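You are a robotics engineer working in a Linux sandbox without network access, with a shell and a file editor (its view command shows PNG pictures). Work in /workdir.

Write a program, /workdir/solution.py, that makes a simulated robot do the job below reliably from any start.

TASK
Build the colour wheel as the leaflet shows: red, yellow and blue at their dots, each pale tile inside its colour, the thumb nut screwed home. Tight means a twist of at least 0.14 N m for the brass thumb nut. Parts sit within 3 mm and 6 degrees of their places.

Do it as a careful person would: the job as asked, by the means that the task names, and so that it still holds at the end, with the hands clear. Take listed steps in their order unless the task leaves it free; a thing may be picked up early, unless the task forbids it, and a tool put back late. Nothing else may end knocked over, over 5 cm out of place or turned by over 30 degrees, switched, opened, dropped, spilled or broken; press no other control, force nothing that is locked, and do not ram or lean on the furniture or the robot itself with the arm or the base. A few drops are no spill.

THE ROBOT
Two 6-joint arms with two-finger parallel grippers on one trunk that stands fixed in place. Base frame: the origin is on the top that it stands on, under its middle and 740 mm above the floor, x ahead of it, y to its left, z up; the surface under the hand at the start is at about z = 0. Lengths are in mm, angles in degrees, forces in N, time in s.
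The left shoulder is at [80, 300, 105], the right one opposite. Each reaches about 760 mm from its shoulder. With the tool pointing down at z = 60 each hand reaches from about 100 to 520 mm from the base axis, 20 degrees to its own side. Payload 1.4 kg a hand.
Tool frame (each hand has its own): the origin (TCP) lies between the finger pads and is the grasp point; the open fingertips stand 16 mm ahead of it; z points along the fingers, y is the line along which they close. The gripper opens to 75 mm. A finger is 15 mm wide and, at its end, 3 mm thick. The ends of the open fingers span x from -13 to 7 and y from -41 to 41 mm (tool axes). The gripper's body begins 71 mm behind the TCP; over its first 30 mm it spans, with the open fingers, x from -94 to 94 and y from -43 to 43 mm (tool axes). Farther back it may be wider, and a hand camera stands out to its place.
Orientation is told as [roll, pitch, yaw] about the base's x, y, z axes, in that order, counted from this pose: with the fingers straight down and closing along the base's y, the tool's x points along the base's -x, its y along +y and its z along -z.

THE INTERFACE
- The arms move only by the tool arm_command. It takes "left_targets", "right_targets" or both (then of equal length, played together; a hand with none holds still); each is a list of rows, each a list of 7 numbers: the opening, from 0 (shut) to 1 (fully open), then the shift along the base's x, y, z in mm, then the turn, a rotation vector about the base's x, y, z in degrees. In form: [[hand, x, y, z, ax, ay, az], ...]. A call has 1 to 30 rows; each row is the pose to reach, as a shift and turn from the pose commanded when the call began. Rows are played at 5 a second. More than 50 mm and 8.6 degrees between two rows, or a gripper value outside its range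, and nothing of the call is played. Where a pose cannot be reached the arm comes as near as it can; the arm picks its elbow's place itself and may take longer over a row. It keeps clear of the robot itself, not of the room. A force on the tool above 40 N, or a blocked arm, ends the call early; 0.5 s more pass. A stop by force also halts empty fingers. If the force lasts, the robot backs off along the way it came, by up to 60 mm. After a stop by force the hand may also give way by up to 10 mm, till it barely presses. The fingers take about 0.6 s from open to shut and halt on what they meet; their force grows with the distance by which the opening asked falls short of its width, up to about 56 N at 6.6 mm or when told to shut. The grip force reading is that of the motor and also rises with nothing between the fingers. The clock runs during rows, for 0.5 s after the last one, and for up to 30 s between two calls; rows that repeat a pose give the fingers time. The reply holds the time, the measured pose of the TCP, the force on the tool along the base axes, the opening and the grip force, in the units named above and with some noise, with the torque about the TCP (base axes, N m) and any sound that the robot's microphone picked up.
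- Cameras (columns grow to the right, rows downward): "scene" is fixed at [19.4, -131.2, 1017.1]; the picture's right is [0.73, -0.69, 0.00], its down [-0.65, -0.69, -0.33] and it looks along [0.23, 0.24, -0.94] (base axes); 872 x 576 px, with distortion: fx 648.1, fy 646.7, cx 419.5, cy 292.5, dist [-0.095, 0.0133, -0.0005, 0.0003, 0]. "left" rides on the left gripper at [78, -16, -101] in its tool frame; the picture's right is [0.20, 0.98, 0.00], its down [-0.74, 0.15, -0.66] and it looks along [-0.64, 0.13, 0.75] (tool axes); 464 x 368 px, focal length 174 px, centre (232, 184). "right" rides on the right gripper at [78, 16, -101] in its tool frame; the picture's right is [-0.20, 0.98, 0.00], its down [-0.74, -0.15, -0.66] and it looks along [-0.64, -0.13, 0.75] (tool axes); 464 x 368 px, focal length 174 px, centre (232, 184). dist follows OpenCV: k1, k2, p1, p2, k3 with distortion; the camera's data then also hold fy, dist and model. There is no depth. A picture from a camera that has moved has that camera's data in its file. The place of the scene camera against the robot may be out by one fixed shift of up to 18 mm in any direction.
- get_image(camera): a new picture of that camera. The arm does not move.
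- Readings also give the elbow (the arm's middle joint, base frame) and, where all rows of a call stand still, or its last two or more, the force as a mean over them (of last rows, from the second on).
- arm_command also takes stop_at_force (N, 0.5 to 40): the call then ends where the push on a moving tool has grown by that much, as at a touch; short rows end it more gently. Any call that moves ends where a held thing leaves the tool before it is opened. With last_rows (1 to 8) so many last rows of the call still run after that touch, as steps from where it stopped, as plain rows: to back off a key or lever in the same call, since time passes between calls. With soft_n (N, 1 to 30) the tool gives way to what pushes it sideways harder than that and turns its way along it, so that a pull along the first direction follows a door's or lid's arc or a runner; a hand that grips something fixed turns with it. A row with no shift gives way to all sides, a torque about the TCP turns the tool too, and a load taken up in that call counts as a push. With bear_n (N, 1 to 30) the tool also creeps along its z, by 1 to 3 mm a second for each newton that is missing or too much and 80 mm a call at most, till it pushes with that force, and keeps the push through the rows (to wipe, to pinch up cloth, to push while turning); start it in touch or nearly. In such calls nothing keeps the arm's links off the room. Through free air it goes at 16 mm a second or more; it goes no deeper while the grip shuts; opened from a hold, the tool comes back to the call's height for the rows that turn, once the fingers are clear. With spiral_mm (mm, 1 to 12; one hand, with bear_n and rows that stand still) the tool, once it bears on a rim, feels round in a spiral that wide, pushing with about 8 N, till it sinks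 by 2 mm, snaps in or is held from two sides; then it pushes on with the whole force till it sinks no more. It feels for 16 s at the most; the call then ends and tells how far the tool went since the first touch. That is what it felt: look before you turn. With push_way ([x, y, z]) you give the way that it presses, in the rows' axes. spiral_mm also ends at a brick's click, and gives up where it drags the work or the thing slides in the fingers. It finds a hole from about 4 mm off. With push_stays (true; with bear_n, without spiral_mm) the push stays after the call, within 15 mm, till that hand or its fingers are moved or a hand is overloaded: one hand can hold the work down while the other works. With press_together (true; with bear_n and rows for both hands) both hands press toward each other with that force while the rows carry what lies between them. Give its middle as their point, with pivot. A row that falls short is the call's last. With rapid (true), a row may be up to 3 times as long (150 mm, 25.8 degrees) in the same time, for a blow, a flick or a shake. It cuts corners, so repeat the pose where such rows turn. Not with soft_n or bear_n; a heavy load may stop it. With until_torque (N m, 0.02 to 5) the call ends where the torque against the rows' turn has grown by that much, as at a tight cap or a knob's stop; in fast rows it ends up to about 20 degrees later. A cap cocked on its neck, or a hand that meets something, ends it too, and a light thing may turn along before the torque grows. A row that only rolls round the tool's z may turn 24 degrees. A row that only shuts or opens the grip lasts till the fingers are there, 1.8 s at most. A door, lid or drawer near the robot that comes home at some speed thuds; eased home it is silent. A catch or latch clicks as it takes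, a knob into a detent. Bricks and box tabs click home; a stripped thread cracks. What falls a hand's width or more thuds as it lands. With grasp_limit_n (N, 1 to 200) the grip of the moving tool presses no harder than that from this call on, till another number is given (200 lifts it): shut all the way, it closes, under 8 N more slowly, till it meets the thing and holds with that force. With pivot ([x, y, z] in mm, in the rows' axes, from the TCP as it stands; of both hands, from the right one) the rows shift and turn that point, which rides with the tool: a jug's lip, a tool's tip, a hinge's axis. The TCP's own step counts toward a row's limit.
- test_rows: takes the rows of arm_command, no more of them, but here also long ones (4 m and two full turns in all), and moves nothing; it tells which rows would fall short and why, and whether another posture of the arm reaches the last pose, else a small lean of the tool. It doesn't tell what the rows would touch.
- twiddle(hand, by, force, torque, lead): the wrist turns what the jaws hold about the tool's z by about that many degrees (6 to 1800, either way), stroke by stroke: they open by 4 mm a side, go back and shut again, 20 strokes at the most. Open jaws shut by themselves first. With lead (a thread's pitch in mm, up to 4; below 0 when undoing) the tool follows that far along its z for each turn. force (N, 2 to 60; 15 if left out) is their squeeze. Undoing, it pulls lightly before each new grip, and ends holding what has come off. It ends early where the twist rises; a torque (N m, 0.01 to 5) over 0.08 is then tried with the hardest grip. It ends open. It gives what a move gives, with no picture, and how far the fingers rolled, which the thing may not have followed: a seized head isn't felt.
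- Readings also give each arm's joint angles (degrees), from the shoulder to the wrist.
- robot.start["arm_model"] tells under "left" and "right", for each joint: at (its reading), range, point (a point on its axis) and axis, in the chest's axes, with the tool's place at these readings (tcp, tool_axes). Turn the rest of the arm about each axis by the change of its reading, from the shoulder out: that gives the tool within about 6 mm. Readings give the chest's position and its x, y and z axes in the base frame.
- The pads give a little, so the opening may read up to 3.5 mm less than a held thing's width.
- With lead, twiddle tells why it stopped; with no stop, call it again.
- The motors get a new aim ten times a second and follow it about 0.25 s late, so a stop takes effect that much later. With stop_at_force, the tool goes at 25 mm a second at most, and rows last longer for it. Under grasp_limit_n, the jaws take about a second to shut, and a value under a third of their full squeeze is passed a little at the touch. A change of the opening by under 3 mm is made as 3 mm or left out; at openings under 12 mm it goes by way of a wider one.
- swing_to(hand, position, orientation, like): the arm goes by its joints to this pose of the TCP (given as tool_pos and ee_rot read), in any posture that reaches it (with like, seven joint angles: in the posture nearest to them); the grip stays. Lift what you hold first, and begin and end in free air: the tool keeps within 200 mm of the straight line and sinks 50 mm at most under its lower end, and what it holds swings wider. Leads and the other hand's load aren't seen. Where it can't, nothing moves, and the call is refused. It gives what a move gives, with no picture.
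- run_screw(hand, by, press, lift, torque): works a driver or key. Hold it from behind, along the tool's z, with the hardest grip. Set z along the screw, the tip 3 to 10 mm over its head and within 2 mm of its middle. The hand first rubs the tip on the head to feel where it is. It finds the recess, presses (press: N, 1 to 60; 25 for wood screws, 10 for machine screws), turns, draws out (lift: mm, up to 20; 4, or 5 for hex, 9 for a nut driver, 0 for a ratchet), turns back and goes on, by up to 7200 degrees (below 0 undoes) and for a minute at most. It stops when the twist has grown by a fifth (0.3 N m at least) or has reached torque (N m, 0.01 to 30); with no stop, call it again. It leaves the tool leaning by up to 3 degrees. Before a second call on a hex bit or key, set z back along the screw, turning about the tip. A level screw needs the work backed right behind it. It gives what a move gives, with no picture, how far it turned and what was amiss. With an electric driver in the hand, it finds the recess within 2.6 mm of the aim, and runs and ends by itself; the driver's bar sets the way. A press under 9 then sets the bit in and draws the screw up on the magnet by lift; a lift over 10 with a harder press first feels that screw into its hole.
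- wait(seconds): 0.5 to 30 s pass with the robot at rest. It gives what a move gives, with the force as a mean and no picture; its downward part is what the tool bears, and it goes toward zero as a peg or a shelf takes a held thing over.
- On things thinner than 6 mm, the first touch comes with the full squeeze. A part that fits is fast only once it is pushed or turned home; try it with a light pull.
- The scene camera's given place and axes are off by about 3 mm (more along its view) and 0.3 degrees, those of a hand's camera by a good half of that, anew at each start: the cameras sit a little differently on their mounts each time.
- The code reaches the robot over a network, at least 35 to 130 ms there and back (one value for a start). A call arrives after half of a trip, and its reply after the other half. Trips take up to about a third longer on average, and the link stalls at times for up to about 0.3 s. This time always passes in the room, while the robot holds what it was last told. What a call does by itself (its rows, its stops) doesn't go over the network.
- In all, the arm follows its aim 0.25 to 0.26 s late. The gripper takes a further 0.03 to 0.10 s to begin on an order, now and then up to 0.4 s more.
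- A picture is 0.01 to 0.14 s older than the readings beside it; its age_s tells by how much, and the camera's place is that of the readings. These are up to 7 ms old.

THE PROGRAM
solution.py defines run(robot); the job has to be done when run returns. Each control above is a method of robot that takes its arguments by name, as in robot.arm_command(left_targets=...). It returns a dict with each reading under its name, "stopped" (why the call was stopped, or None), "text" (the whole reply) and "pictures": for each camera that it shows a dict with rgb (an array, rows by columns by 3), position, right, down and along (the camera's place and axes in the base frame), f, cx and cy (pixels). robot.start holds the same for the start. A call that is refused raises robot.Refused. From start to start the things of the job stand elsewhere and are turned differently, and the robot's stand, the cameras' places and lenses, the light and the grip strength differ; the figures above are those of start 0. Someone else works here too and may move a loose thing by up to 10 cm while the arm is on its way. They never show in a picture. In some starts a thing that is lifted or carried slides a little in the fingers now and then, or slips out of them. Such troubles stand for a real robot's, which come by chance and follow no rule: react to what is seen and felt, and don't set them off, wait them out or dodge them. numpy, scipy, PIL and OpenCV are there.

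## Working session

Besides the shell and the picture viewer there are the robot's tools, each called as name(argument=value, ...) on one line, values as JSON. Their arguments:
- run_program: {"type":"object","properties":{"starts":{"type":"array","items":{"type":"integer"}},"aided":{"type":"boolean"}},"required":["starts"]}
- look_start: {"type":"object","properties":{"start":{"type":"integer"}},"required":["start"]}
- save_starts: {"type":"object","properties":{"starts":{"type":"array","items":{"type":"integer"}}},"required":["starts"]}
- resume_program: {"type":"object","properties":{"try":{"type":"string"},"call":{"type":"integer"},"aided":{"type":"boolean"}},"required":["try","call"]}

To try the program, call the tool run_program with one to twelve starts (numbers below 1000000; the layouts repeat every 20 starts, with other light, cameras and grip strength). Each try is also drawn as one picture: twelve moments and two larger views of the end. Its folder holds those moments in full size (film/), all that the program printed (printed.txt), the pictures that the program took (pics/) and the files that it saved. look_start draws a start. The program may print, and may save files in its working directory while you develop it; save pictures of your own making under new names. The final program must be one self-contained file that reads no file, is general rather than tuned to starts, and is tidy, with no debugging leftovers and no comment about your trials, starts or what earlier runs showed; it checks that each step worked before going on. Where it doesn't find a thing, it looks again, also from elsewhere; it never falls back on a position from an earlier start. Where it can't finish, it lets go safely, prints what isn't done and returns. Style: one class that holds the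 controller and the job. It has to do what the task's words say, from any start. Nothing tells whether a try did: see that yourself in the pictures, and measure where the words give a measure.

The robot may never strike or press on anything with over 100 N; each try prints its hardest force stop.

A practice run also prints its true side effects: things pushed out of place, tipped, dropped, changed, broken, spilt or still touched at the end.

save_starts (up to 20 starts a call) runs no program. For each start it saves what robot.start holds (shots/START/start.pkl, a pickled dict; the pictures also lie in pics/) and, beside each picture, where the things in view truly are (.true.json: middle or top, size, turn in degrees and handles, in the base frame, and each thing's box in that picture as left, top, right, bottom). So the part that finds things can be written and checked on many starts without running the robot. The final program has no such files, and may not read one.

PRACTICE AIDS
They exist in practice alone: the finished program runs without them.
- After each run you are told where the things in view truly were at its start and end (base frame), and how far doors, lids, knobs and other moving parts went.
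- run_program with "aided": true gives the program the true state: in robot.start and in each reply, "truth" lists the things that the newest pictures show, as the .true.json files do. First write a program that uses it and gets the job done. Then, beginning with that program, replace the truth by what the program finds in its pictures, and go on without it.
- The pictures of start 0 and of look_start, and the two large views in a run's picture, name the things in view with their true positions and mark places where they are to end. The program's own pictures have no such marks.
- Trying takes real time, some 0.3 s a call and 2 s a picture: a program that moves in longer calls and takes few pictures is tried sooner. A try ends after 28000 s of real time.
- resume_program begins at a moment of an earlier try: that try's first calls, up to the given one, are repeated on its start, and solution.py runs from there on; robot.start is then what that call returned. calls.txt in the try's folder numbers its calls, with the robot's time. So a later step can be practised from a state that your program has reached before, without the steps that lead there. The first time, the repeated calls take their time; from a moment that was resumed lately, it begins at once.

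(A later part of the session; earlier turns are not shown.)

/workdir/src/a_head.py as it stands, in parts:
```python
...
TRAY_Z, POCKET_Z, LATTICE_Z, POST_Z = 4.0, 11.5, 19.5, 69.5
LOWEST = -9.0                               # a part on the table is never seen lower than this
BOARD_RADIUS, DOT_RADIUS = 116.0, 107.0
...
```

```bash
cd /workdir && for r in runs/036_*; do awk -v r=$r '/PLAN/{p=$0} / refit /{for(i=1;i<=NF;i++) if($i=="z" && $(i+1)<-5) print r, $5, $(i+1), "|", substr(p,1,70)}' $r/notes.txt; done | grep -v start513
```

```text
runs/036_start508 0.77 -5.53 |  285.7 c127 p47 PLAN large purple tile right cost 3.74 yaw 105.00 lean
runs/036_start509 0.53 -7.99 | 1433.5 c620 p205 PLAN to turn left ON_EDGE 11.51 [318.58 251.06] 70.00
runs/036_start509 0.52 -12.27 | 1464.2 c630 p208 PLAN to turn left ON_EDGE 15.43 [318.58 251.06] 70.00
runs/036_start509 0.45 -5.08 | 1464.2 c630 p208 PLAN to turn left ON_EDGE 15.43 [318.58 251.06] 70.00
runs/036_start509 0.44 -5.19 | 1464.2 c630 p208 PLAN to turn left ON_EDGE 15.43 [318.58 251.06] 70.00
runs/036_start509 0.42 -5.79 | 1464.2 c630 p208 PLAN to turn left ON_EDGE 15.43 [318.58 251.06] 70.00
runs/036_start509 0.55 -21.40 | 1485.5 c640 p213 PLAN to turn left ON_EDGE 19.09 [318.58 251.06] 70.00
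runs/036_start509 0.27 -15.84 | 1485.5 c640 p213 PLAN to turn left ON_EDGE 19.09 [318.58 251.06] 70.00
runs/036_start509 0.54 -25.18 | 1485.5 c640 p213 PLAN to turn left ON_EDGE 19.09 [318.58 251.06] 70.00
runs/036_start509 0.68 -37.95 | 1510.6 c651 p218 PLAN to turn left ON_EDGE 17.40 [318.58 251.06] 70.00
runs/036_start509 0.68 -26.10 | 1510.6 c651 p218 PLAN to turn left ON_EDGE 17.40 [318.58 251.06] 70.00
runs/036_start509 0.57 -25.10 | 1510.6 c651 p218 PLAN to turn left ON_EDGE 17.40 [318.58 251.06] 70.00
runs/036_start509 0.60 -11.19 | 1510.6 c651 p218 PLAN to turn left ON_EDGE 17.40 [318.58 251.06] 70.00
runs/036_start509 0.62 -14.79 | 1538.5 c662 p223 PLAN to turn left ON_EDGE 15.61 [318.58 251.06] 70.00
runs/036_start509 0.60 -20.35 | 1538.5 c662 p223 PLAN to turn left ON_EDGE 15.61 [318.58 251.06] 70.00
runs/036_start509 0.59 -21.23 | 1538.5 c662 p223 PLAN to turn left ON_EDGE 15.61 [318.58 251.06] 70.00
runs/036_start509 0.67 -18.62 | 1538.5 c662 p223 PLAN to turn left ON_EDGE 15.61 [318.58 251.06] 70.00
runs/036_start509 0.52 -10.79 | 1564.7 c673 p228 PLAN to turn right ON_EDGE 6.04 [306.51 -299.96] 40.0
runs/036_start509 0.33 -11.41 | 1564.7 c673 p228 PLAN to turn right ON_EDGE 6.04 [306.51 -299.96] 40.0
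runs/036_start509 0.35 -12.63 | 1564.7 c673 p228 PLAN to turn right ON_EDGE 6.04 [306.51 -299.96] 40.0
runs/036_start509 0.29 -12.23 | 1564.7 c673 p228 PLAN to turn right ON_EDGE 6.04 [306.51 -299.96] 40.0
runs/036_start509 0.49 -21.49 | 1595.1 c686 p233 PLAN to turn right ON_EDGE 4.56 [306.51 -299.96] 30.0
runs/036_start509 0.46 -8.92 | 1681.4 c718 p249 PLAN to turn left ON_EDGE 66.85 [318.58 251.06] -70.0
```

```bash
cd /workdir && sed -i 's/^LOWEST = -9.0 /LOWEST = -10.0/' src/a_head.py && grep -n LOWEST src/*.py && python3 build.py dev tmp/g5.py && python3 -c "import ast;ast.parse(open('solution.py').read())"
```

```text
src/a_head.py:29:LOWEST = -10.0                              # a part on the table is never seen lower than this
src/c_job.py:537:        fit = max((fit for fit in fits if fit.pose[2, 3] > LOWEST), key=share_of, default=None)
1663 lines
```

run_program(starts=[513,509,520,501,504,507,510,512,514,516,518,519], aided=true)

```text
start 513: the program ran to its end; ended at 1361 s after 629 calls; force stops 0; side effects: none; picture: runs/037_start513/film.png
truly, at the start (base frame, mm): colour wheel board middle [343.0, -2.0, 34.0], turned -92.0 degrees; large red tile middle [353.0, -244.0, 18.0], turned -83.0 degrees; large orange tile middle [435.0, 335.0, 18.0], turned -98.0 degrees; large yellow tile middle [255.0, 324.0, 18.0], turned 84.0 degrees; large green tile middle [255.0, -242.0, 18.0], turned -97.0 degrees; large blue tile middle [358.0, 327.0, 18.0], turned -76.0 degrees; large purple tile middle [454.0, -247.0, 18.0], turned 95.0 degrees; small pale orange tile middle [323.0, -338.0, 18.0], turned 4.0 degrees; small pale yellow tile middle [392.0, -337.0, 18.0], turned -171.0 degrees; small pale green tile middle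 [388.0, 216.0, 18.0], turned -106.0 degrees; small pale blue tile middle [252.0, -337.0, 18.0], turned -21.0 degrees; small pale purple tile middle [323.0, 207.0, 18.0], turned 74.0 degrees; wooden spacer middle [457.0, 216.0, 16.0], turned -86.0 degrees; black pointer middle [307.0, -395.0, 11.0], turned -91.0 degrees; brass thumb nut middle [454.0, -377.0, 11.0], turned 89.0 degrees; tile tray middle [350.0, 279.0, 7.0], turned -86.0 degrees
truly, at the end (base frame, mm): colour wheel board middle [343.0, -2.0, 34.0], turned -92.0 degrees; large red tile middle [418.0, -5.0, 25.0], turned -92.0 degrees; large orange tile middle [378.0, -67.0, 25.0], turned -152.0 degrees; large yellow tile middle [303.0, -65.0, 25.0], turned 147.0 degrees; large green tile middle [269.0, 1.0, 25.0], turned 87.0 degrees; large blue tile middle [309.0, 64.0, 25.0], turned 27.0 degrees; large purple tile middle [383.0, 61.0, 25.0], turned -33.0 degrees; small pale red tile middle [380.0, -3.0, 25.0], turned -93.0 degrees; small pale orange tile middle [360.0, -35.0, 25.0], turned -153.0 degrees; small pale yellow tile middle [323.0, -32.0, 25.0], turned 147.0 degrees; small pale green tile middle [306.0, 1.0, 25.0], turned 87.0 degrees; small pale blue tile middle [326.0, 31.0, 25.0], turned 27.0 degrees; small pale purple tile middle [363.0, 30.0, 25.0], turned -33.0 degrees; wooden spacer middle [343.0, -1.0, 31.0], turned -148.0 degrees; black pointer middle [343.0, -2.0, 50.0], turned -153.0 degrees; brass thumb nut middle [343.0, -2.0, 65.0], turned 53.0 degrees
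The thumb nut isn't in the fingers.
The thumb nut needs another try.
The thumb nut isn't in the fingers.
The thumb nut needs another try.
The thumb nut isn't in the fingers.
The thumb nut needs another try.
The colour wheel is built and its nut is tight.
time 1360.7 placed 15

start 509: the program ran to its end; ended at 1361 s after 619 calls; force stops 0; side effects: none; picture: runs/037_start509/film.png
truly, at the start (base frame, mm): colour wheel board middle [358.0, -6.0, 34.0], turned -88.0 degrees; large red tile middle [348.0, -247.0, 18.0], turned -175.0 degrees; large orange tile middle [437.0, 319.0, 18.0], turned -103.0 degrees; large yellow tile middle [257.0, 322.0, 18.0], turned 79.0 degrees; large green tile middle [245.0, -213.0, 18.0], turned -101.0 degrees; large blue tile middle [343.0, 316.0, 18.0], turned -77.0 degrees; large purple tile middle [443.0, -232.0, 18.0], turned 91.0 degrees; small pale red tile middle [248.0, 202.0, 18.0], turned -61.0 degrees; small pale orange tile middle [305.0, -314.0, 18.0], turned 0.0 degrees; small pale yellow tile middle [375.0, -318.0, 18.0], turned -175.0 degrees; small pale green tile middle [381.0, 203.0, 18.0], turned -111.0 degrees; small pale blue tile middle [235.0, -308.0, 18.0], turned -25.0 degrees; small pale purple tile middle [316.0, 199.0, 18.0], turned 69.0 degrees; wooden spacer middle [450.0, 198.0, 16.0], turned -91.0 degrees; black pointer middle [286.0, -370.0, 11.0], turned -95.0 degrees; brass thumb nut middle [434.0, -362.0, 11.0], turned 85.0 degrees
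truly, at the end (base frame, mm): colour wheel board middle [358.0, -6.0, 34.0], turned -89.0 degrees; large red tile middle [432.0, -5.0, 25.0], turned -89.0 degrees; large orange tile middle [397.0, -69.0, 25.0], turned -149.0 degrees; large yellow tile middle [322.0, -71.0, 25.0], turned 151.0 degrees; large green tile middle [283.0, -8.0, 25.0], turned 91.0 degrees; large blue tile middle [319.0, 57.0, 25.0], turned 31.0 degrees; large purple tile middle [394.0, 59.0, 25.0], turned -29.0 degrees; small pale red tile middle [395.0, -4.0, 25.0], turned -89.0 degrees; small pale orange tile middle [377.0, -38.0, 25.0], turned -148.0 degrees; small pale yellow tile middle [340.0, -38.0, 25.0], turned 151.0 degrees; small pale green tile middle [321.0, -6.0, 25.0], turned 91.0 degrees; small pale blue tile middle [339.0, 25.0, 25.0], turned 31.0 degrees; small pale purple tile middle [376.0, 27.0, 25.0], turned -28.0 degrees; wooden spacer middle [358.0, -6.0, 31.0], turned -149.0 degrees; black pointer middle [358.0, -6.0, 50.0], turned -149.0 degrees; brass thumb nut middle [358.0, -6.0, 65.0], turned -99.0 degrees
The thumb nut isn't in the fingers.
The thumb nut needs another try.
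The thumb nut isn't in the fingers.
The thumb nut needs another try.
The colour wheel is built and its nut is tight.
time 1360.8 placed 15

start 520: the program ran to its end; ended at 1841 s after 780 calls; force stops 0; side effects: none; picture: runs/037_start520/film.png
truly, at the start (base frame, mm): colour wheel board middle [374.0, 117.0, 34.0], turned -89.0 degrees; large red tile middle [356.0, -140.0, 18.0], turned -86.0 degrees; large orange tile middle [454.0, 431.0, 18.0], turned -102.0 degrees; large yellow tile middle [273.0, 431.0, 18.0], turned 80.0 degrees; large green tile middle [258.0, -132.0, 18.0], turned -100.0 degrees; large blue tile middle [360.0, 427.0, 18.0], turned -76.0 degrees; large purple tile middle [456.0, -149.0, 18.0], turned 92.0 degrees; small pale red tile middle [266.0, 311.0, 18.0], turned -60.0 degrees; small pale orange tile middle [319.0, -233.0, 18.0], turned 1.0 degrees; small pale yellow tile middle [389.0, -236.0, 18.0], turned -174.0 degrees; small pale green tile middle [399.0, 314.0, 18.0], turned -110.0 degrees; small pale blue tile middle [249.0, -227.0, 18.0], turned -24.0 degrees; small pale purple tile middle [334.0, 310.0, 18.0], turned 70.0 degrees; wooden spacer middle [468.0, 310.0, 16.0], turned -90.0 degrees; black pointer middle [300.0, -288.0, 11.0], turned -94.0 degrees; brass thumb nut middle [448.0, -279.0, 11.0], turned 86.0 degrees
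truly, at the end (base frame, mm): colour wheel board middle [373.0, 117.0, 34.0], turned -90.0 degrees; large red tile middle [447.0, 118.0, 25.0], turned -90.0 degrees; large orange tile middle [411.0, 53.0, 25.0], turned -150.0 degrees; large yellow tile middle [337.0, 52.0, 25.0], turned 151.0 degrees; large green tile middle [298.0, 116.0, 25.0], turned 91.0 degrees; large blue tile middle [336.0, 182.0, 25.0], turned 30.0 degrees; large purple tile middle [410.0, 183.0, 25.0], turned -29.0 degrees; small pale red tile middle [410.0, 118.0, 25.0], turned -90.0 degrees; small pale orange tile middle [392.0, 85.0, 25.0], turned -150.0 degrees; small pale yellow tile middle [355.0, 85.0, 25.0], turned 150.0 degrees; small pale green tile middle [336.0, 117.0, 25.0], turned 91.0 degrees; small pale blue tile middle [354.0, 149.0, 25.0], turned 30.0 degrees; small pale purple tile middle [392.0, 149.0, 25.0], turned -30.0 degrees; wooden spacer middle [373.0, 117.0, 31.0], turned 31.0 degrees; black pointer middle [374.0, 117.0, 50.0], turned 31.0 degrees; brass thumb nut middle [373.0, 117.0, 65.0], turned -166.0 degrees
The thumb nut isn't in the fingers.
The thumb nut needs another try.
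The thumb nut isn't in the fingers.
The thumb nut needs another try.
The colour wheel is built and its nut is tight.
time 1841.2 placed 15

start 501: the program ran to its end; ended at 1330 s after 591 calls; force stops 0; side effects: none; picture: runs/037_start501/film.png
truly, at the start (base frame, mm): colour wheel board middle [339.0, -5.0, 34.0], turned -91.0 degrees; large red tile middle [333.0, -225.0, 18.0], turned -77.0 degrees; large orange tile middle [442.0, 314.0, 18.0], turned -111.0 degrees; large yellow tile middle [264.0, 343.0, 18.0], turned 71.0 degrees; large green tile middle [235.0, -233.0, 18.0], turned -91.0 degrees; large blue tile middle [349.0, 325.0, 18.0], turned -85.0 degrees; large purple tile middle [433.0, -216.0, 18.0], turned 101.0 degrees; small pale red tile middle [238.0, 226.0, 18.0], turned -69.0 degrees; small pale orange tile middle [312.0, -321.0, 18.0], turned 10.0 degrees; small pale yellow tile middle [382.0, -313.0, 18.0], turned -165.0 degrees; small pale green tile middle [370.0, 208.0, 18.0], turned -119.0 degrees; small pale blue tile middle [242.0, -328.0, 18.0], turned -15.0 degrees; small pale purple tile middle [305.0, 214.0, 18.0], turned 61.0 degrees; wooden spacer middle [437.0, 192.0, 16.0], turned -99.0 degrees; black pointer middle [303.0, -380.0, 11.0], turned -85.0 degrees; brass thumb nut middle [447.0, -346.0, 11.0], turned 95.0 degrees
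truly, at the end (base frame, mm): colour wheel board middle [339.0, -5.0, 34.0], turned -91.0 degrees; large red tile middle [414.0, -7.0, 25.0], turned -91.0 degrees; large orange tile middle [376.0, -70.0, 25.0], turned -152.0 degrees; large yellow tile middle [301.0, -69.0, 25.0], turned 150.0 degrees; large green tile middle [265.0, -3.0, 25.0], turned 89.0 degrees; large blue tile middle [303.0, 60.0, 25.0], turned 29.0 degrees; large purple tile middle [378.0, 59.0, 25.0], turned -31.0 degrees; small pale red tile middle [376.0, -5.0, 25.0], turned -91.0 degrees; small pale orange tile middle [357.0, -38.0, 25.0], turned -152.0 degrees; small pale yellow tile middle [320.0, -37.0, 25.0], turned 149.0 degrees; small pale green tile middle [302.0, -4.0, 25.0], turned 89.0 degrees; small pale blue tile middle [321.0, 27.0, 25.0], turned 29.0 degrees; small pale purple tile middle [359.0, 27.0, 25.0], turned -31.0 degrees; wooden spacer middle [339.0, -5.0, 31.0], turned -105.0 degrees; black pointer middle [339.0, -5.0, 50.0], turned -151.0 degrees; tile and pointer tray middle [339.0, -284.0, 7.0], turned -84.0 degrees
The thumb nut isn't in the fingers.
The thumb nut needs another try.
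The thumb nut isn't in the fingers.
The thumb nut needs another try.
The thumb nut isn't in the fingers.
The thumb nut needs another try.
The thumb nut isn't in the fingers.
The thumb nut needs another try.
The colour wheel is built and its nut is tight.
time 1329.7 placed 15

start 504: the program ran to its end; ended at 1664 s after 739 calls; force stops 0; side effects: none; picture: runs/037_start504/film.png
truly, at the start (base frame, mm): colour wheel board middle [349.0, 107.0, 34.0], turned -97.0 degrees; large red tile middle [350.0, -142.0, 18.0], turned -84.0 degrees; large orange tile middle [454.0, 431.0, 18.0], turned -102.0 degrees; large yellow tile middle [273.0, 431.0, 18.0], turned 80.0 degrees; large blue tile middle [360.0, 409.0, 18.0], turned 117.0 degrees; large purple tile middle [451.0, -147.0, 18.0], turned 94.0 degrees; small pale red tile middle [266.0, 311.0, 18.0], turned -60.0 degrees; small pale orange tile middle [317.0, -236.0, 18.0], turned 3.0 degrees; small pale yellow tile middle [387.0, -236.0, 18.0], turned -172.0 degrees; small pale green tile middle [399.0, 314.0, 18.0], turned -110.0 degrees; small pale blue tile middle [247.0, -233.0, 18.0], turned -22.0 degrees; small pale purple tile middle [334.0, 310.0, 18.0], turned 70.0 degrees; wooden spacer middle [468.0, 310.0, 16.0], turned -90.0 degrees; black pointer middle [300.0, -292.0, 11.0], turned -92.0 degrees; brass thumb nut middle [448.0, -277.0, 11.0], turned 88.0 degrees; tile tray middle [365.0, 380.0, 7.0], turned -90.0 degrees
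truly, at the end (base frame, mm): colour wheel board middle [348.0, 107.0, 34.0], turned -97.0 degrees; large red tile middle [422.0, 99.0, 25.0], turned -97.0 degrees; large orange tile middle [377.0, 39.0, 25.0], turned -157.0 degrees; large yellow tile middle [303.0, 47.0, 25.0], turned 143.0 degrees; large green tile middle [274.0, 115.0, 25.0], turned 84.0 degrees; large blue tile middle [318.0, 176.0, 25.0], turned 23.0 degrees; large purple tile middle [392.0, 167.0, 25.0], turned -36.0 degrees; small pale red tile middle [384.0, 103.0, 25.0], turned -96.0 degrees; small pale orange tile middle [363.0, 73.0, 25.0], turned -157.0 degrees; small pale yellow tile middle [326.0, 77.0, 25.0], turned 143.0 degrees; small pale green tile middle [311.0, 111.0, 25.0], turned 83.0 degrees; small pale blue tile middle [333.0, 141.0, 25.0], turned 23.0 degrees; small pale purple tile middle [370.0, 137.0, 25.0], turned -37.0 degrees; wooden spacer middle [348.0, 107.0, 31.0], turned 52.0 degrees; black pointer middle [348.0, 107.0, 50.0], turned -156.0 degrees; brass thumb nut middle [348.0, 107.0, 65.0], turned -143.0 degrees
The thumb nut isn't in the fingers.
The thumb nut needs another try.
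The thumb nut isn't in the fingers.
The thumb nut needs another try.
The colour wheel is built and its nut is tight.
time 1663.9 placed 15

start 507: the program ran to its end; ended at 1559 s after 669 calls; force stops 0; side effects: none; picture: runs/037_start507/film.png
truly, at the start (base frame, mm): colour wheel board middle [331.0, -102.0, 34.0], turned -97.0 degrees; large red tile middle [353.0, -332.0, 18.0], turned -84.0 degrees; large orange tile middle [446.0, 226.0, 18.0], turned -104.0 degrees; large yellow tile middle [266.0, 234.0, 18.0], turned 78.0 degrees; large green tile middle [255.0, -328.0, 18.0], turned -98.0 degrees; large blue tile middle [354.0, 214.0, 18.0], turned -129.0 degrees; large purple tile middle [454.0, -337.0, 18.0], turned 94.0 degrees; small pale red tile middle [254.0, 114.0, 18.0], turned -62.0 degrees; small pale orange tile middle [320.0, -426.0, 18.0], turned 3.0 degrees; small pale yellow tile middle [390.0, -426.0, 18.0], turned -172.0 degrees; small pale green tile middle [387.0, 112.0, 18.0], turned -112.0 degrees; small pale blue tile middle [250.0, -423.0, 18.0], turned -22.0 degrees; small pale purple tile middle [321.0, 110.0, 18.0], turned 68.0 degrees; wooden spacer middle [455.0, 105.0, 16.0], turned -92.0 degrees; black pointer middle [303.0, -482.0, 11.0], turned -92.0 degrees; brass thumb nut middle [450.0, -467.0, 11.0], turned 88.0 degrees
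truly, at the end (base frame, mm): colour wheel board middle [331.0, -102.0, 34.0], turned -97.0 degrees; large red tile middle [405.0, -112.0, 25.0], turned -97.0 degrees; large orange tile middle [359.0, -171.0, 25.0], turned -157.0 degrees; large yellow tile middle [286.0, -161.0, 25.0], turned 143.0 degrees; large green tile middle [256.0, -93.0, 25.0], turned 83.0 degrees; large blue tile middle [302.0, -33.0, 25.0], turned 23.0 degrees; large purple tile middle [376.0, -42.0, 25.0], turned -37.0 degrees; small pale red tile middle [367.0, -106.0, 25.0], turned -97.0 degrees; small pale orange tile middle [345.0, -137.0, 25.0], turned -157.0 degrees; small pale yellow tile middle [308.0, -132.0, 25.0], turned 142.0 degrees; small pale green tile middle [294.0, -98.0, 25.0], turned 83.0 degrees; small pale blue tile middle [317.0, -68.0, 25.0], turned 23.0 degrees; small pale purple tile middle [353.0, -72.0, 25.0], turned -37.0 degrees; wooden spacer middle [331.0, -102.0, 31.0], turned -9.0 degrees; black pointer middle [330.0, -102.0, 50.0], turned 23.0 degrees; brass thumb nut middle [331.0, -102.0, 65.0], turned -152.0 degrees
The thumb nut isn't in the fingers.
The thumb nut needs another try.
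The thumb nut isn't in the fingers.
The thumb nut needs another try.
The colour wheel is built and its nut is tight.
time 1558.6 placed 15

start 510: the program ran to its end; ended at 1623 s after 697 calls; force stops 1, the hardest at 40 N; side effects: none; picture: runs/037_start510/film.png
truly, at the start (base frame, mm): colour wheel board middle [313.0, 4.0, 34.0], turned -86.0 degrees; large red tile middle [352.0, -242.0, 18.0], turned -87.0 degrees; large orange tile middle [454.0, 331.0, 18.0], turned -102.0 degrees; large yellow tile middle [273.0, 331.0, 18.0], turned 80.0 degrees; large green tile middle [254.0, -233.0, 18.0], turned -101.0 degrees; large blue tile middle [360.0, 327.0, 18.0], turned -76.0 degrees; large purple tile middle [452.0, -252.0, 18.0], turned 91.0 degrees; small pale red tile middle [266.0, 211.0, 18.0], turned -60.0 degrees; small pale orange tile middle [315.0, -334.0, 18.0], turned 0.0 degrees; small pale yellow tile middle [384.0, -338.0, 18.0], turned -175.0 degrees; small pale green tile middle [399.0, 214.0, 18.0], turned -110.0 degrees; small pale blue tile middle [245.0, -328.0, 18.0], turned -25.0 degrees; small pale purple tile middle [334.0, 210.0, 18.0], turned 70.0 degrees; wooden spacer middle [468.0, 210.0, 16.0], turned -90.0 degrees; black pointer middle [295.0, -390.0, 11.0], turned -95.0 degrees; brass thumb nut middle [443.0, -382.0, 11.0], turned 85.0 degrees
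truly, at the end (base frame, mm): colour wheel board middle [311.0, 3.0, 34.0], turned -87.0 degrees; large red tile middle [385.0, 7.0, 25.0], turned -86.0 degrees; large orange tile middle [352.0, -59.0, 25.0], turned -146.0 degrees; large yellow tile middle [278.0, -64.0, 25.0], turned 153.0 degrees; large green tile middle [237.0, -1.0, 25.0], turned 93.0 degrees; large blue tile middle [270.0, 65.0, 25.0], turned 33.0 degrees; large purple tile middle [344.0, 69.0, 25.0], turned -26.0 degrees; small pale red tile middle [348.0, 5.0, 25.0], turned -87.0 degrees; small pale orange tile middle [331.0, -28.0, 25.0], turned -146.0 degrees; small pale yellow tile middle [295.0, -30.0, 25.0], turned 153.0 degrees; small pale green tile middle [274.0, 1.0, 25.0], turned 93.0 degrees; small pale blue tile middle [291.0, 34.0, 25.0], turned 33.0 degrees; small pale purple tile middle [327.0, 36.0, 25.0], turned -28.0 degrees; wooden spacer middle [311.0, 3.0, 31.0], turned -147.0 degrees; black pointer middle [311.0, 3.0, 50.0], turned 34.0 degrees; brass thumb nut middle [311.0, 3.0, 65.0], turned 50.0 degrees
The thumb nut isn't in the fingers.
The thumb nut needs another try.
The thumb nut isn't in the fingers.
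The thumb nut needs another try.
The thumb nut isn't in the fingers.
The thumb nut needs another try.
The thumb nut isn't in the fingers.
The thumb nut needs another try.
The thumb nut isn't in the fingers.
The thumb nut needs another try.
The thumb nut isn't in the fingers.
The thumb nut needs another try.
The thumb nut isn't in the fingers.
The thumb nut needs another try.
The colour wheel is built and its nut is tight.
time 1623.4 placed 15

start 512: the program ran to its end; ended at 1575 s after 661 calls; force stops 0; side effects: none; picture: runs/037_start512/film.png
truly, at the start (base frame, mm): colour wheel board middle [362.0, 59.0, 34.0], turned -84.0 degrees; large red tile middle [375.0, -194.0, 18.0], turned -5.0 degrees; large orange tile middle [447.0, 378.0, 18.0], turned -102.0 degrees; large yellow tile middle [267.0, 379.0, 18.0], turned 80.0 degrees; large green tile middle [265.0, -160.0, 18.0], turned -96.0 degrees; large blue tile middle [357.0, 387.0, 18.0], turned -118.0 degrees; large purple tile middle [464.0, -163.0, 18.0], turned 96.0 degrees; small pale red tile middle [260.0, 259.0, 18.0], turned -60.0 degrees; small pale orange tile middle [333.0, -256.0, 18.0], turned 5.0 degrees; small pale yellow tile middle [403.0, -254.0, 18.0], turned -170.0 degrees; small pale green tile middle [393.0, 262.0, 18.0], turned -110.0 degrees; small pale blue tile middle [263.0, -255.0, 18.0], turned -20.0 degrees; small pale purple tile middle [328.0, 257.0, 18.0], turned 70.0 degrees; wooden spacer middle [462.0, 257.0, 16.0], turned -90.0 degrees; black pointer middle [318.0, -313.0, 11.0], turned -90.0 degrees; brass thumb nut middle [465.0, -293.0, 11.0], turned 90.0 degrees
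truly, at the end (base frame, mm): colour wheel board middle [363.0, 58.0, 34.0], turned -84.0 degrees; large red tile middle [438.0, 66.0, 25.0], turned -84.0 degrees; large orange tile middle [407.0, -1.0, 25.0], turned -144.0 degrees; large yellow tile middle [333.0, -10.0, 25.0], turned 157.0 degrees; large green tile middle [289.0, 50.0, 25.0], turned 96.0 degrees; large blue tile middle [319.0, 119.0, 25.0], turned 36.0 degrees; large purple tile middle [393.0, 127.0, 25.0], turned -24.0 degrees; small pale red tile middle [400.0, 63.0, 25.0], turned -84.0 degrees; small pale orange tile middle [385.0, 29.0, 25.0], turned -144.0 degrees; small pale yellow tile middle [349.0, 24.0, 25.0], turned 156.0 degrees; small pale green tile middle [326.0, 54.0, 25.0], turned 96.0 degrees; small pale blue tile middle [341.0, 89.0, 25.0], turned 36.0 degrees; small pale purple tile middle [378.0, 92.0, 25.0], turned -24.0 degrees; wooden spacer middle [363.0, 59.0, 31.0], turned -113.0 degrees; black pointer middle [363.0, 58.0, 50.0], turned 36.0 degrees; brass thumb nut middle [363.0, 58.0, 65.0], turned -94.0 degrees
The thumb nut isn't in the fingers.
The thumb nut needs another try.
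The thumb nut isn't in the fingers.
The thumb nut needs another try.
The colour wheel is built and its nut is tight.
time 1575.1 placed 15

start 514: the program ran to its end; ended at 1648 s after 752 calls; force stops 0; side effects: none; picture: runs/037_start514/film.png
truly, at the start (base frame, mm): colour wheel board middle [294.0, -2.0, 34.0], turned -83.0 degrees; large red tile middle [297.0, -224.0, 18.0], turned -83.0 degrees; large orange tile middle [404.0, 331.0, 18.0], turned -102.0 degrees; large yellow tile middle [223.0, 331.0, 18.0], turned 80.0 degrees; large green tile middle [199.0, -222.0, 18.0], turned -97.0 degrees; large blue tile middle [310.0, 327.0, 18.0], turned -76.0 degrees; large purple tile middle [398.0, -227.0, 18.0], turned 95.0 degrees; small pale orange tile middle [266.0, -318.0, 18.0], turned 4.0 degrees; small pale yellow tile middle [336.0, -317.0, 18.0], turned -171.0 degrees; small pale green tile middle [349.0, 214.0, 18.0], turned -110.0 degrees; small pale blue tile middle [196.0, -317.0, 18.0], turned -21.0 degrees; small pale purple tile middle [284.0, 210.0, 18.0], turned 70.0 degrees; wooden spacer middle [418.0, 210.0, 16.0], turned -90.0 degrees; black pointer middle [250.0, -375.0, 11.0], turned -91.0 degrees; brass thumb nut middle [397.0, -357.0, 11.0], turned 89.0 degrees; tile tray middle [315.0, 280.0, 7.0], turned -90.0 degrees
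truly, at the end (base frame, mm): colour wheel board middle [294.0, -2.0, 34.0], turned -83.0 degrees; large red tile middle [369.0, 6.0, 25.0], turned -83.0 degrees; large orange tile middle [339.0, -61.0, 25.0], turned -143.0 degrees; large yellow tile middle [265.0, -71.0, 25.0], turned 157.0 degrees; large green tile middle [220.0, -11.0, 25.0], turned 97.0 degrees; large blue tile middle [250.0, 58.0, 25.0], turned 37.0 degrees; large purple tile middle [325.0, 67.0, 25.0], turned -24.0 degrees; small pale red tile middle [331.0, 3.0, 25.0], turned -84.0 degrees; small pale orange tile middle [316.0, -32.0, 25.0], turned -143.0 degrees; small pale yellow tile middle [280.0, -36.0, 25.0], turned 157.0 degrees; small pale green tile middle [258.0, -7.0, 25.0], turned 97.0 degrees; small pale blue tile middle [272.0, 28.0, 25.0], turned 37.0 degrees; small pale purple tile middle [309.0, 32.0, 25.0], turned -23.0 degrees; wooden spacer middle [295.0, -1.0, 31.0], turned 66.0 degrees; black pointer middle [294.0, -2.0, 50.0], turned -143.0 degrees; brass thumb nut middle [294.0, -2.0, 65.0], turned -69.0 degrees
The large red tile needs another try.
The thumb nut isn't in the fingers.
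The thumb nut needs another try.
The thumb nut isn't in the fingers.
The thumb nut needs another try.
The thumb nut isn't in the fingers.
The thumb nut needs another try.
The thumb nut isn't in the fingers.
The thumb nut needs another try.
The thumb nut isn't in the fingers.
The thumb nut needs another try.
The thumb nut isn't in the fingers.
The thumb nut needs another try.
The thumb nut isn't in the fingers.
The thumb nut needs another try.
The thumb nut isn't in the fingers.
The thumb nut needs another try.
The thumb nut needs another try.
The colour wheel is built and its nut is tight.
time 1648.3 placed 15

start 516: the program ran to its end; ended at 1328 s after 570 calls; force stops 0; side effects: none; picture: runs/037_start516/film.png
truly, at the start (base frame, mm): colour wheel board middle [298.0, 50.0, 34.0], turned -176.0 degrees; large red tile middle [353.0, -179.0, 18.0], turned -117.0 degrees; large orange tile middle [435.0, 385.0, 18.0], turned -104.0 degrees; large yellow tile middle [255.0, 390.0, 18.0], turned 78.0 degrees; large green tile middle [244.0, -173.0, 18.0], turned -98.0 degrees; large blue tile middle [341.0, 384.0, 18.0], turned -78.0 degrees; large purple tile middle [443.0, -182.0, 18.0], turned 94.0 degrees; small pale red tile middle [245.0, 271.0, 18.0], turned -62.0 degrees; small pale orange tile middle [309.0, -271.0, 18.0], turned 3.0 degrees; small pale yellow tile middle [379.0, -271.0, 18.0], turned -172.0 degrees; small pale green tile middle [378.0, 270.0, 18.0], turned -112.0 degrees; small pale blue tile middle [239.0, -269.0, 18.0], turned -22.0 degrees; small pale purple tile middle [313.0, 267.0, 18.0], turned 68.0 degrees; wooden spacer middle [447.0, 264.0, 16.0], turned -92.0 degrees; black pointer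 middle [292.0, -327.0, 11.0], turned -92.0 degrees; brass thumb nut middle [440.0, -312.0, 11.0], turned 88.0 degrees
truly, at the end (base frame, mm): colour wheel board middle [299.0, 50.0, 34.0], turned -177.0 degrees; large red tile middle [303.0, -24.0, 25.0], turned -177.0 degrees; large orange tile middle [236.0, 9.0, 25.0], turned 124.0 degrees; large yellow tile middle [232.0, 84.0, 25.0], turned 63.0 degrees; large green tile middle [294.0, 124.0, 25.0], turned 3.0 degrees; large blue tile middle [361.0, 92.0, 25.0], turned -57.0 degrees; large purple tile middle [365.0, 17.0, 25.0], turned -116.0 degrees; small pale red tile middle [301.0, 14.0, 25.0], turned -177.0 degrees; small pale orange tile middle [268.0, 29.0, 25.0], turned 123.0 degrees; small pale yellow tile middle [265.0, 66.0, 25.0], turned 64.0 degrees; small pale green tile middle [297.0, 86.0, 25.0], turned 3.0 degrees; small pale blue tile middle [330.0, 70.0, 25.0], turned -57.0 degrees; small pale purple tile middle [332.0, 33.0, 25.0], turned -116.0 degrees; wooden spacer middle [299.0, 50.0, 31.0], turned 30.0 degrees; black pointer middle [299.0, 50.0, 50.0], turned -60.0 degrees; brass thumb nut middle [299.0, 50.0, 65.0], turned -101.0 degrees
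The thumb nut isn't in the fingers.
The thumb nut needs another try.
The thumb nut isn't in the fingers.
The thumb nut needs another try.
The thumb nut needs another try.
The colour wheel is built and its nut is tight.
time 1328.1 placed 15

start 518: the program ran to its end; ended at 1460 s after 654 calls; force stops 0; side effects: none; picture: runs/037_start518/film.png
truly, at the start (base frame, mm): colour wheel board middle [309.0, 3.0, 34.0], turned 87.0 degrees; large red tile middle [345.0, -245.0, 18.0], turned -76.0 degrees; large orange tile middle [426.0, 326.0, 18.0], turned -101.0 degrees; large yellow tile middle [246.0, 323.0, 18.0], turned 81.0 degrees; large green tile middle [247.0, -253.0, 18.0], turned -90.0 degrees; large blue tile middle [332.0, 321.0, 18.0], turned -75.0 degrees; large purple tile middle [445.0, -236.0, 18.0], turned 102.0 degrees; small pale red tile middle [241.0, 203.0, 18.0], turned -59.0 degrees; small pale orange tile middle [325.0, -342.0, 18.0], turned 11.0 degrees; small pale yellow tile middle [394.0, -333.0, 18.0], turned -164.0 degrees; small pale green tile middle [374.0, 209.0, 18.0], turned -109.0 degrees; small pale blue tile middle [255.0, -348.0, 18.0], turned -14.0 degrees; small pale purple tile middle [309.0, 203.0, 18.0], turned 71.0 degrees; wooden spacer middle [443.0, 206.0, 16.0], turned -89.0 degrees; black pointer middle [315.0, -400.0, 11.0], turned -84.0 degrees; brass thumb nut middle [460.0, -366.0, 11.0], turned 96.0 degrees
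truly, at the end (base frame, mm): colour wheel board middle [309.0, 3.0, 34.0], turned 87.0 degrees; large red tile middle [235.0, 6.0, 25.0], turned 87.0 degrees; large orange tile middle [275.0, 69.0, 25.0], turned 27.0 degrees; large yellow tile middle [350.0, 66.0, 25.0], turned -33.0 degrees; large green tile middle [384.0, -1.0, 25.0], turned -93.0 degrees; large blue tile middle [344.0, -63.0, 25.0], turned -152.0 degrees; large purple tile middle [269.0, -60.0, 25.0], turned 147.0 degrees; small pale red tile middle [272.0, 5.0, 25.0], turned 87.0 degrees; small pale orange tile middle [293.0, 36.0, 25.0], turned 28.0 degrees; small pale yellow tile middle [329.0, 34.0, 25.0], turned -33.0 degrees; small pale green tile middle [347.0, 2.0, 25.0], turned -93.0 degrees; small pale blue tile middle [326.0, -30.0, 25.0], turned -153.0 degrees; small pale purple tile middle [290.0, -28.0, 25.0], turned 148.0 degrees; wooden spacer middle [309.0, 3.0, 31.0], turned 58.0 degrees; black pointer middle [309.0, 3.0, 50.0], turned 28.0 degrees; brass thumb nut middle [309.0, 3.0, 65.0], turned 165.0 degrees
The thumb nut isn't in the fingers.
The thumb nut needs another try.
The thumb nut isn't in the fingers.
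The thumb nut needs another try.
The thumb nut needs another try.
The colour wheel is built and its nut is tight.
time 1459.5 placed 15

start 519: the program ran to its end; ended at 1250 s after 554 calls; force stops 0; side effects: none; picture: runs/037_start519/film.png
truly, at the start (base frame, mm): colour wheel board middle [305.0, 2.0, 34.0], turned -82.0 degrees; large red tile middle [365.0, -220.0, 18.0], turned -82.0 degrees; large orange tile middle [439.0, 328.0, 18.0], turned -103.0 degrees; large yellow tile middle [258.0, 332.0, 18.0], turned 79.0 degrees; large green tile middle [267.0, -220.0, 18.0], turned -96.0 degrees; large blue tile middle [345.0, 326.0, 18.0], turned -77.0 degrees; large purple tile middle [465.0, -222.0, 18.0], turned 96.0 degrees; small pale red tile middle [249.0, 212.0, 18.0], turned -61.0 degrees; small pale orange tile middle [335.0, -315.0, 18.0], turned 5.0 degrees; small pale yellow tile middle [405.0, -313.0, 18.0], turned -170.0 degrees; small pale green tile middle [382.0, 212.0, 18.0], turned -111.0 degrees; small pale blue tile middle [265.0, -315.0, 18.0], turned -20.0 degrees; small pale purple tile middle [316.0, 209.0, 18.0], turned 69.0 degrees; wooden spacer middle [450.0, 207.0, 16.0], turned -91.0 degrees; black pointer middle [320.0, -372.0, 11.0], turned -90.0 degrees; brass thumb nut middle [467.0, -352.0, 11.0], turned 90.0 degrees
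truly, at the end (base frame, mm): colour wheel board middle [306.0, 3.0, 34.0], turned -82.0 degrees; large red tile middle [379.0, 12.0, 25.0], turned -82.0 degrees; large orange tile middle [351.0, -56.0, 25.0], turned -142.0 degrees; large yellow tile middle [277.0, -66.0, 25.0], turned 158.0 degrees; large green tile middle [232.0, -7.0, 25.0], turned 98.0 degrees; large blue tile middle [260.0, 62.0, 25.0], turned 38.0 degrees; large purple tile middle [334.0, 72.0, 25.0], turned -22.0 degrees; small pale red tile middle [342.0, 8.0, 25.0], turned -82.0 degrees; small pale orange tile middle [328.0, -27.0, 25.0], turned -142.0 degrees; small pale yellow tile middle [292.0, -31.0, 25.0], turned 158.0 degrees; small pale green tile middle [269.0, -2.0, 25.0], turned 98.0 degrees; small pale blue tile middle [283.0, 32.0, 25.0], turned 37.0 degrees; small pale purple tile middle [319.0, 37.0, 25.0], turned -22.0 degrees; wooden spacer middle [306.0, 3.0, 31.0], turned -144.0 degrees; black pointer middle [305.0, 2.0, 50.0], turned -143.0 degrees; brass thumb nut middle [306.0, 3.0, 65.0], turned -162.0 degrees
The thumb nut isn't in the fingers.
The thumb nut needs another try.
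The thumb nut isn't in the fingers.
The thumb nut needs another try.
The colour wheel is built and its nut is tight.
time 1250.3 placed 15
```

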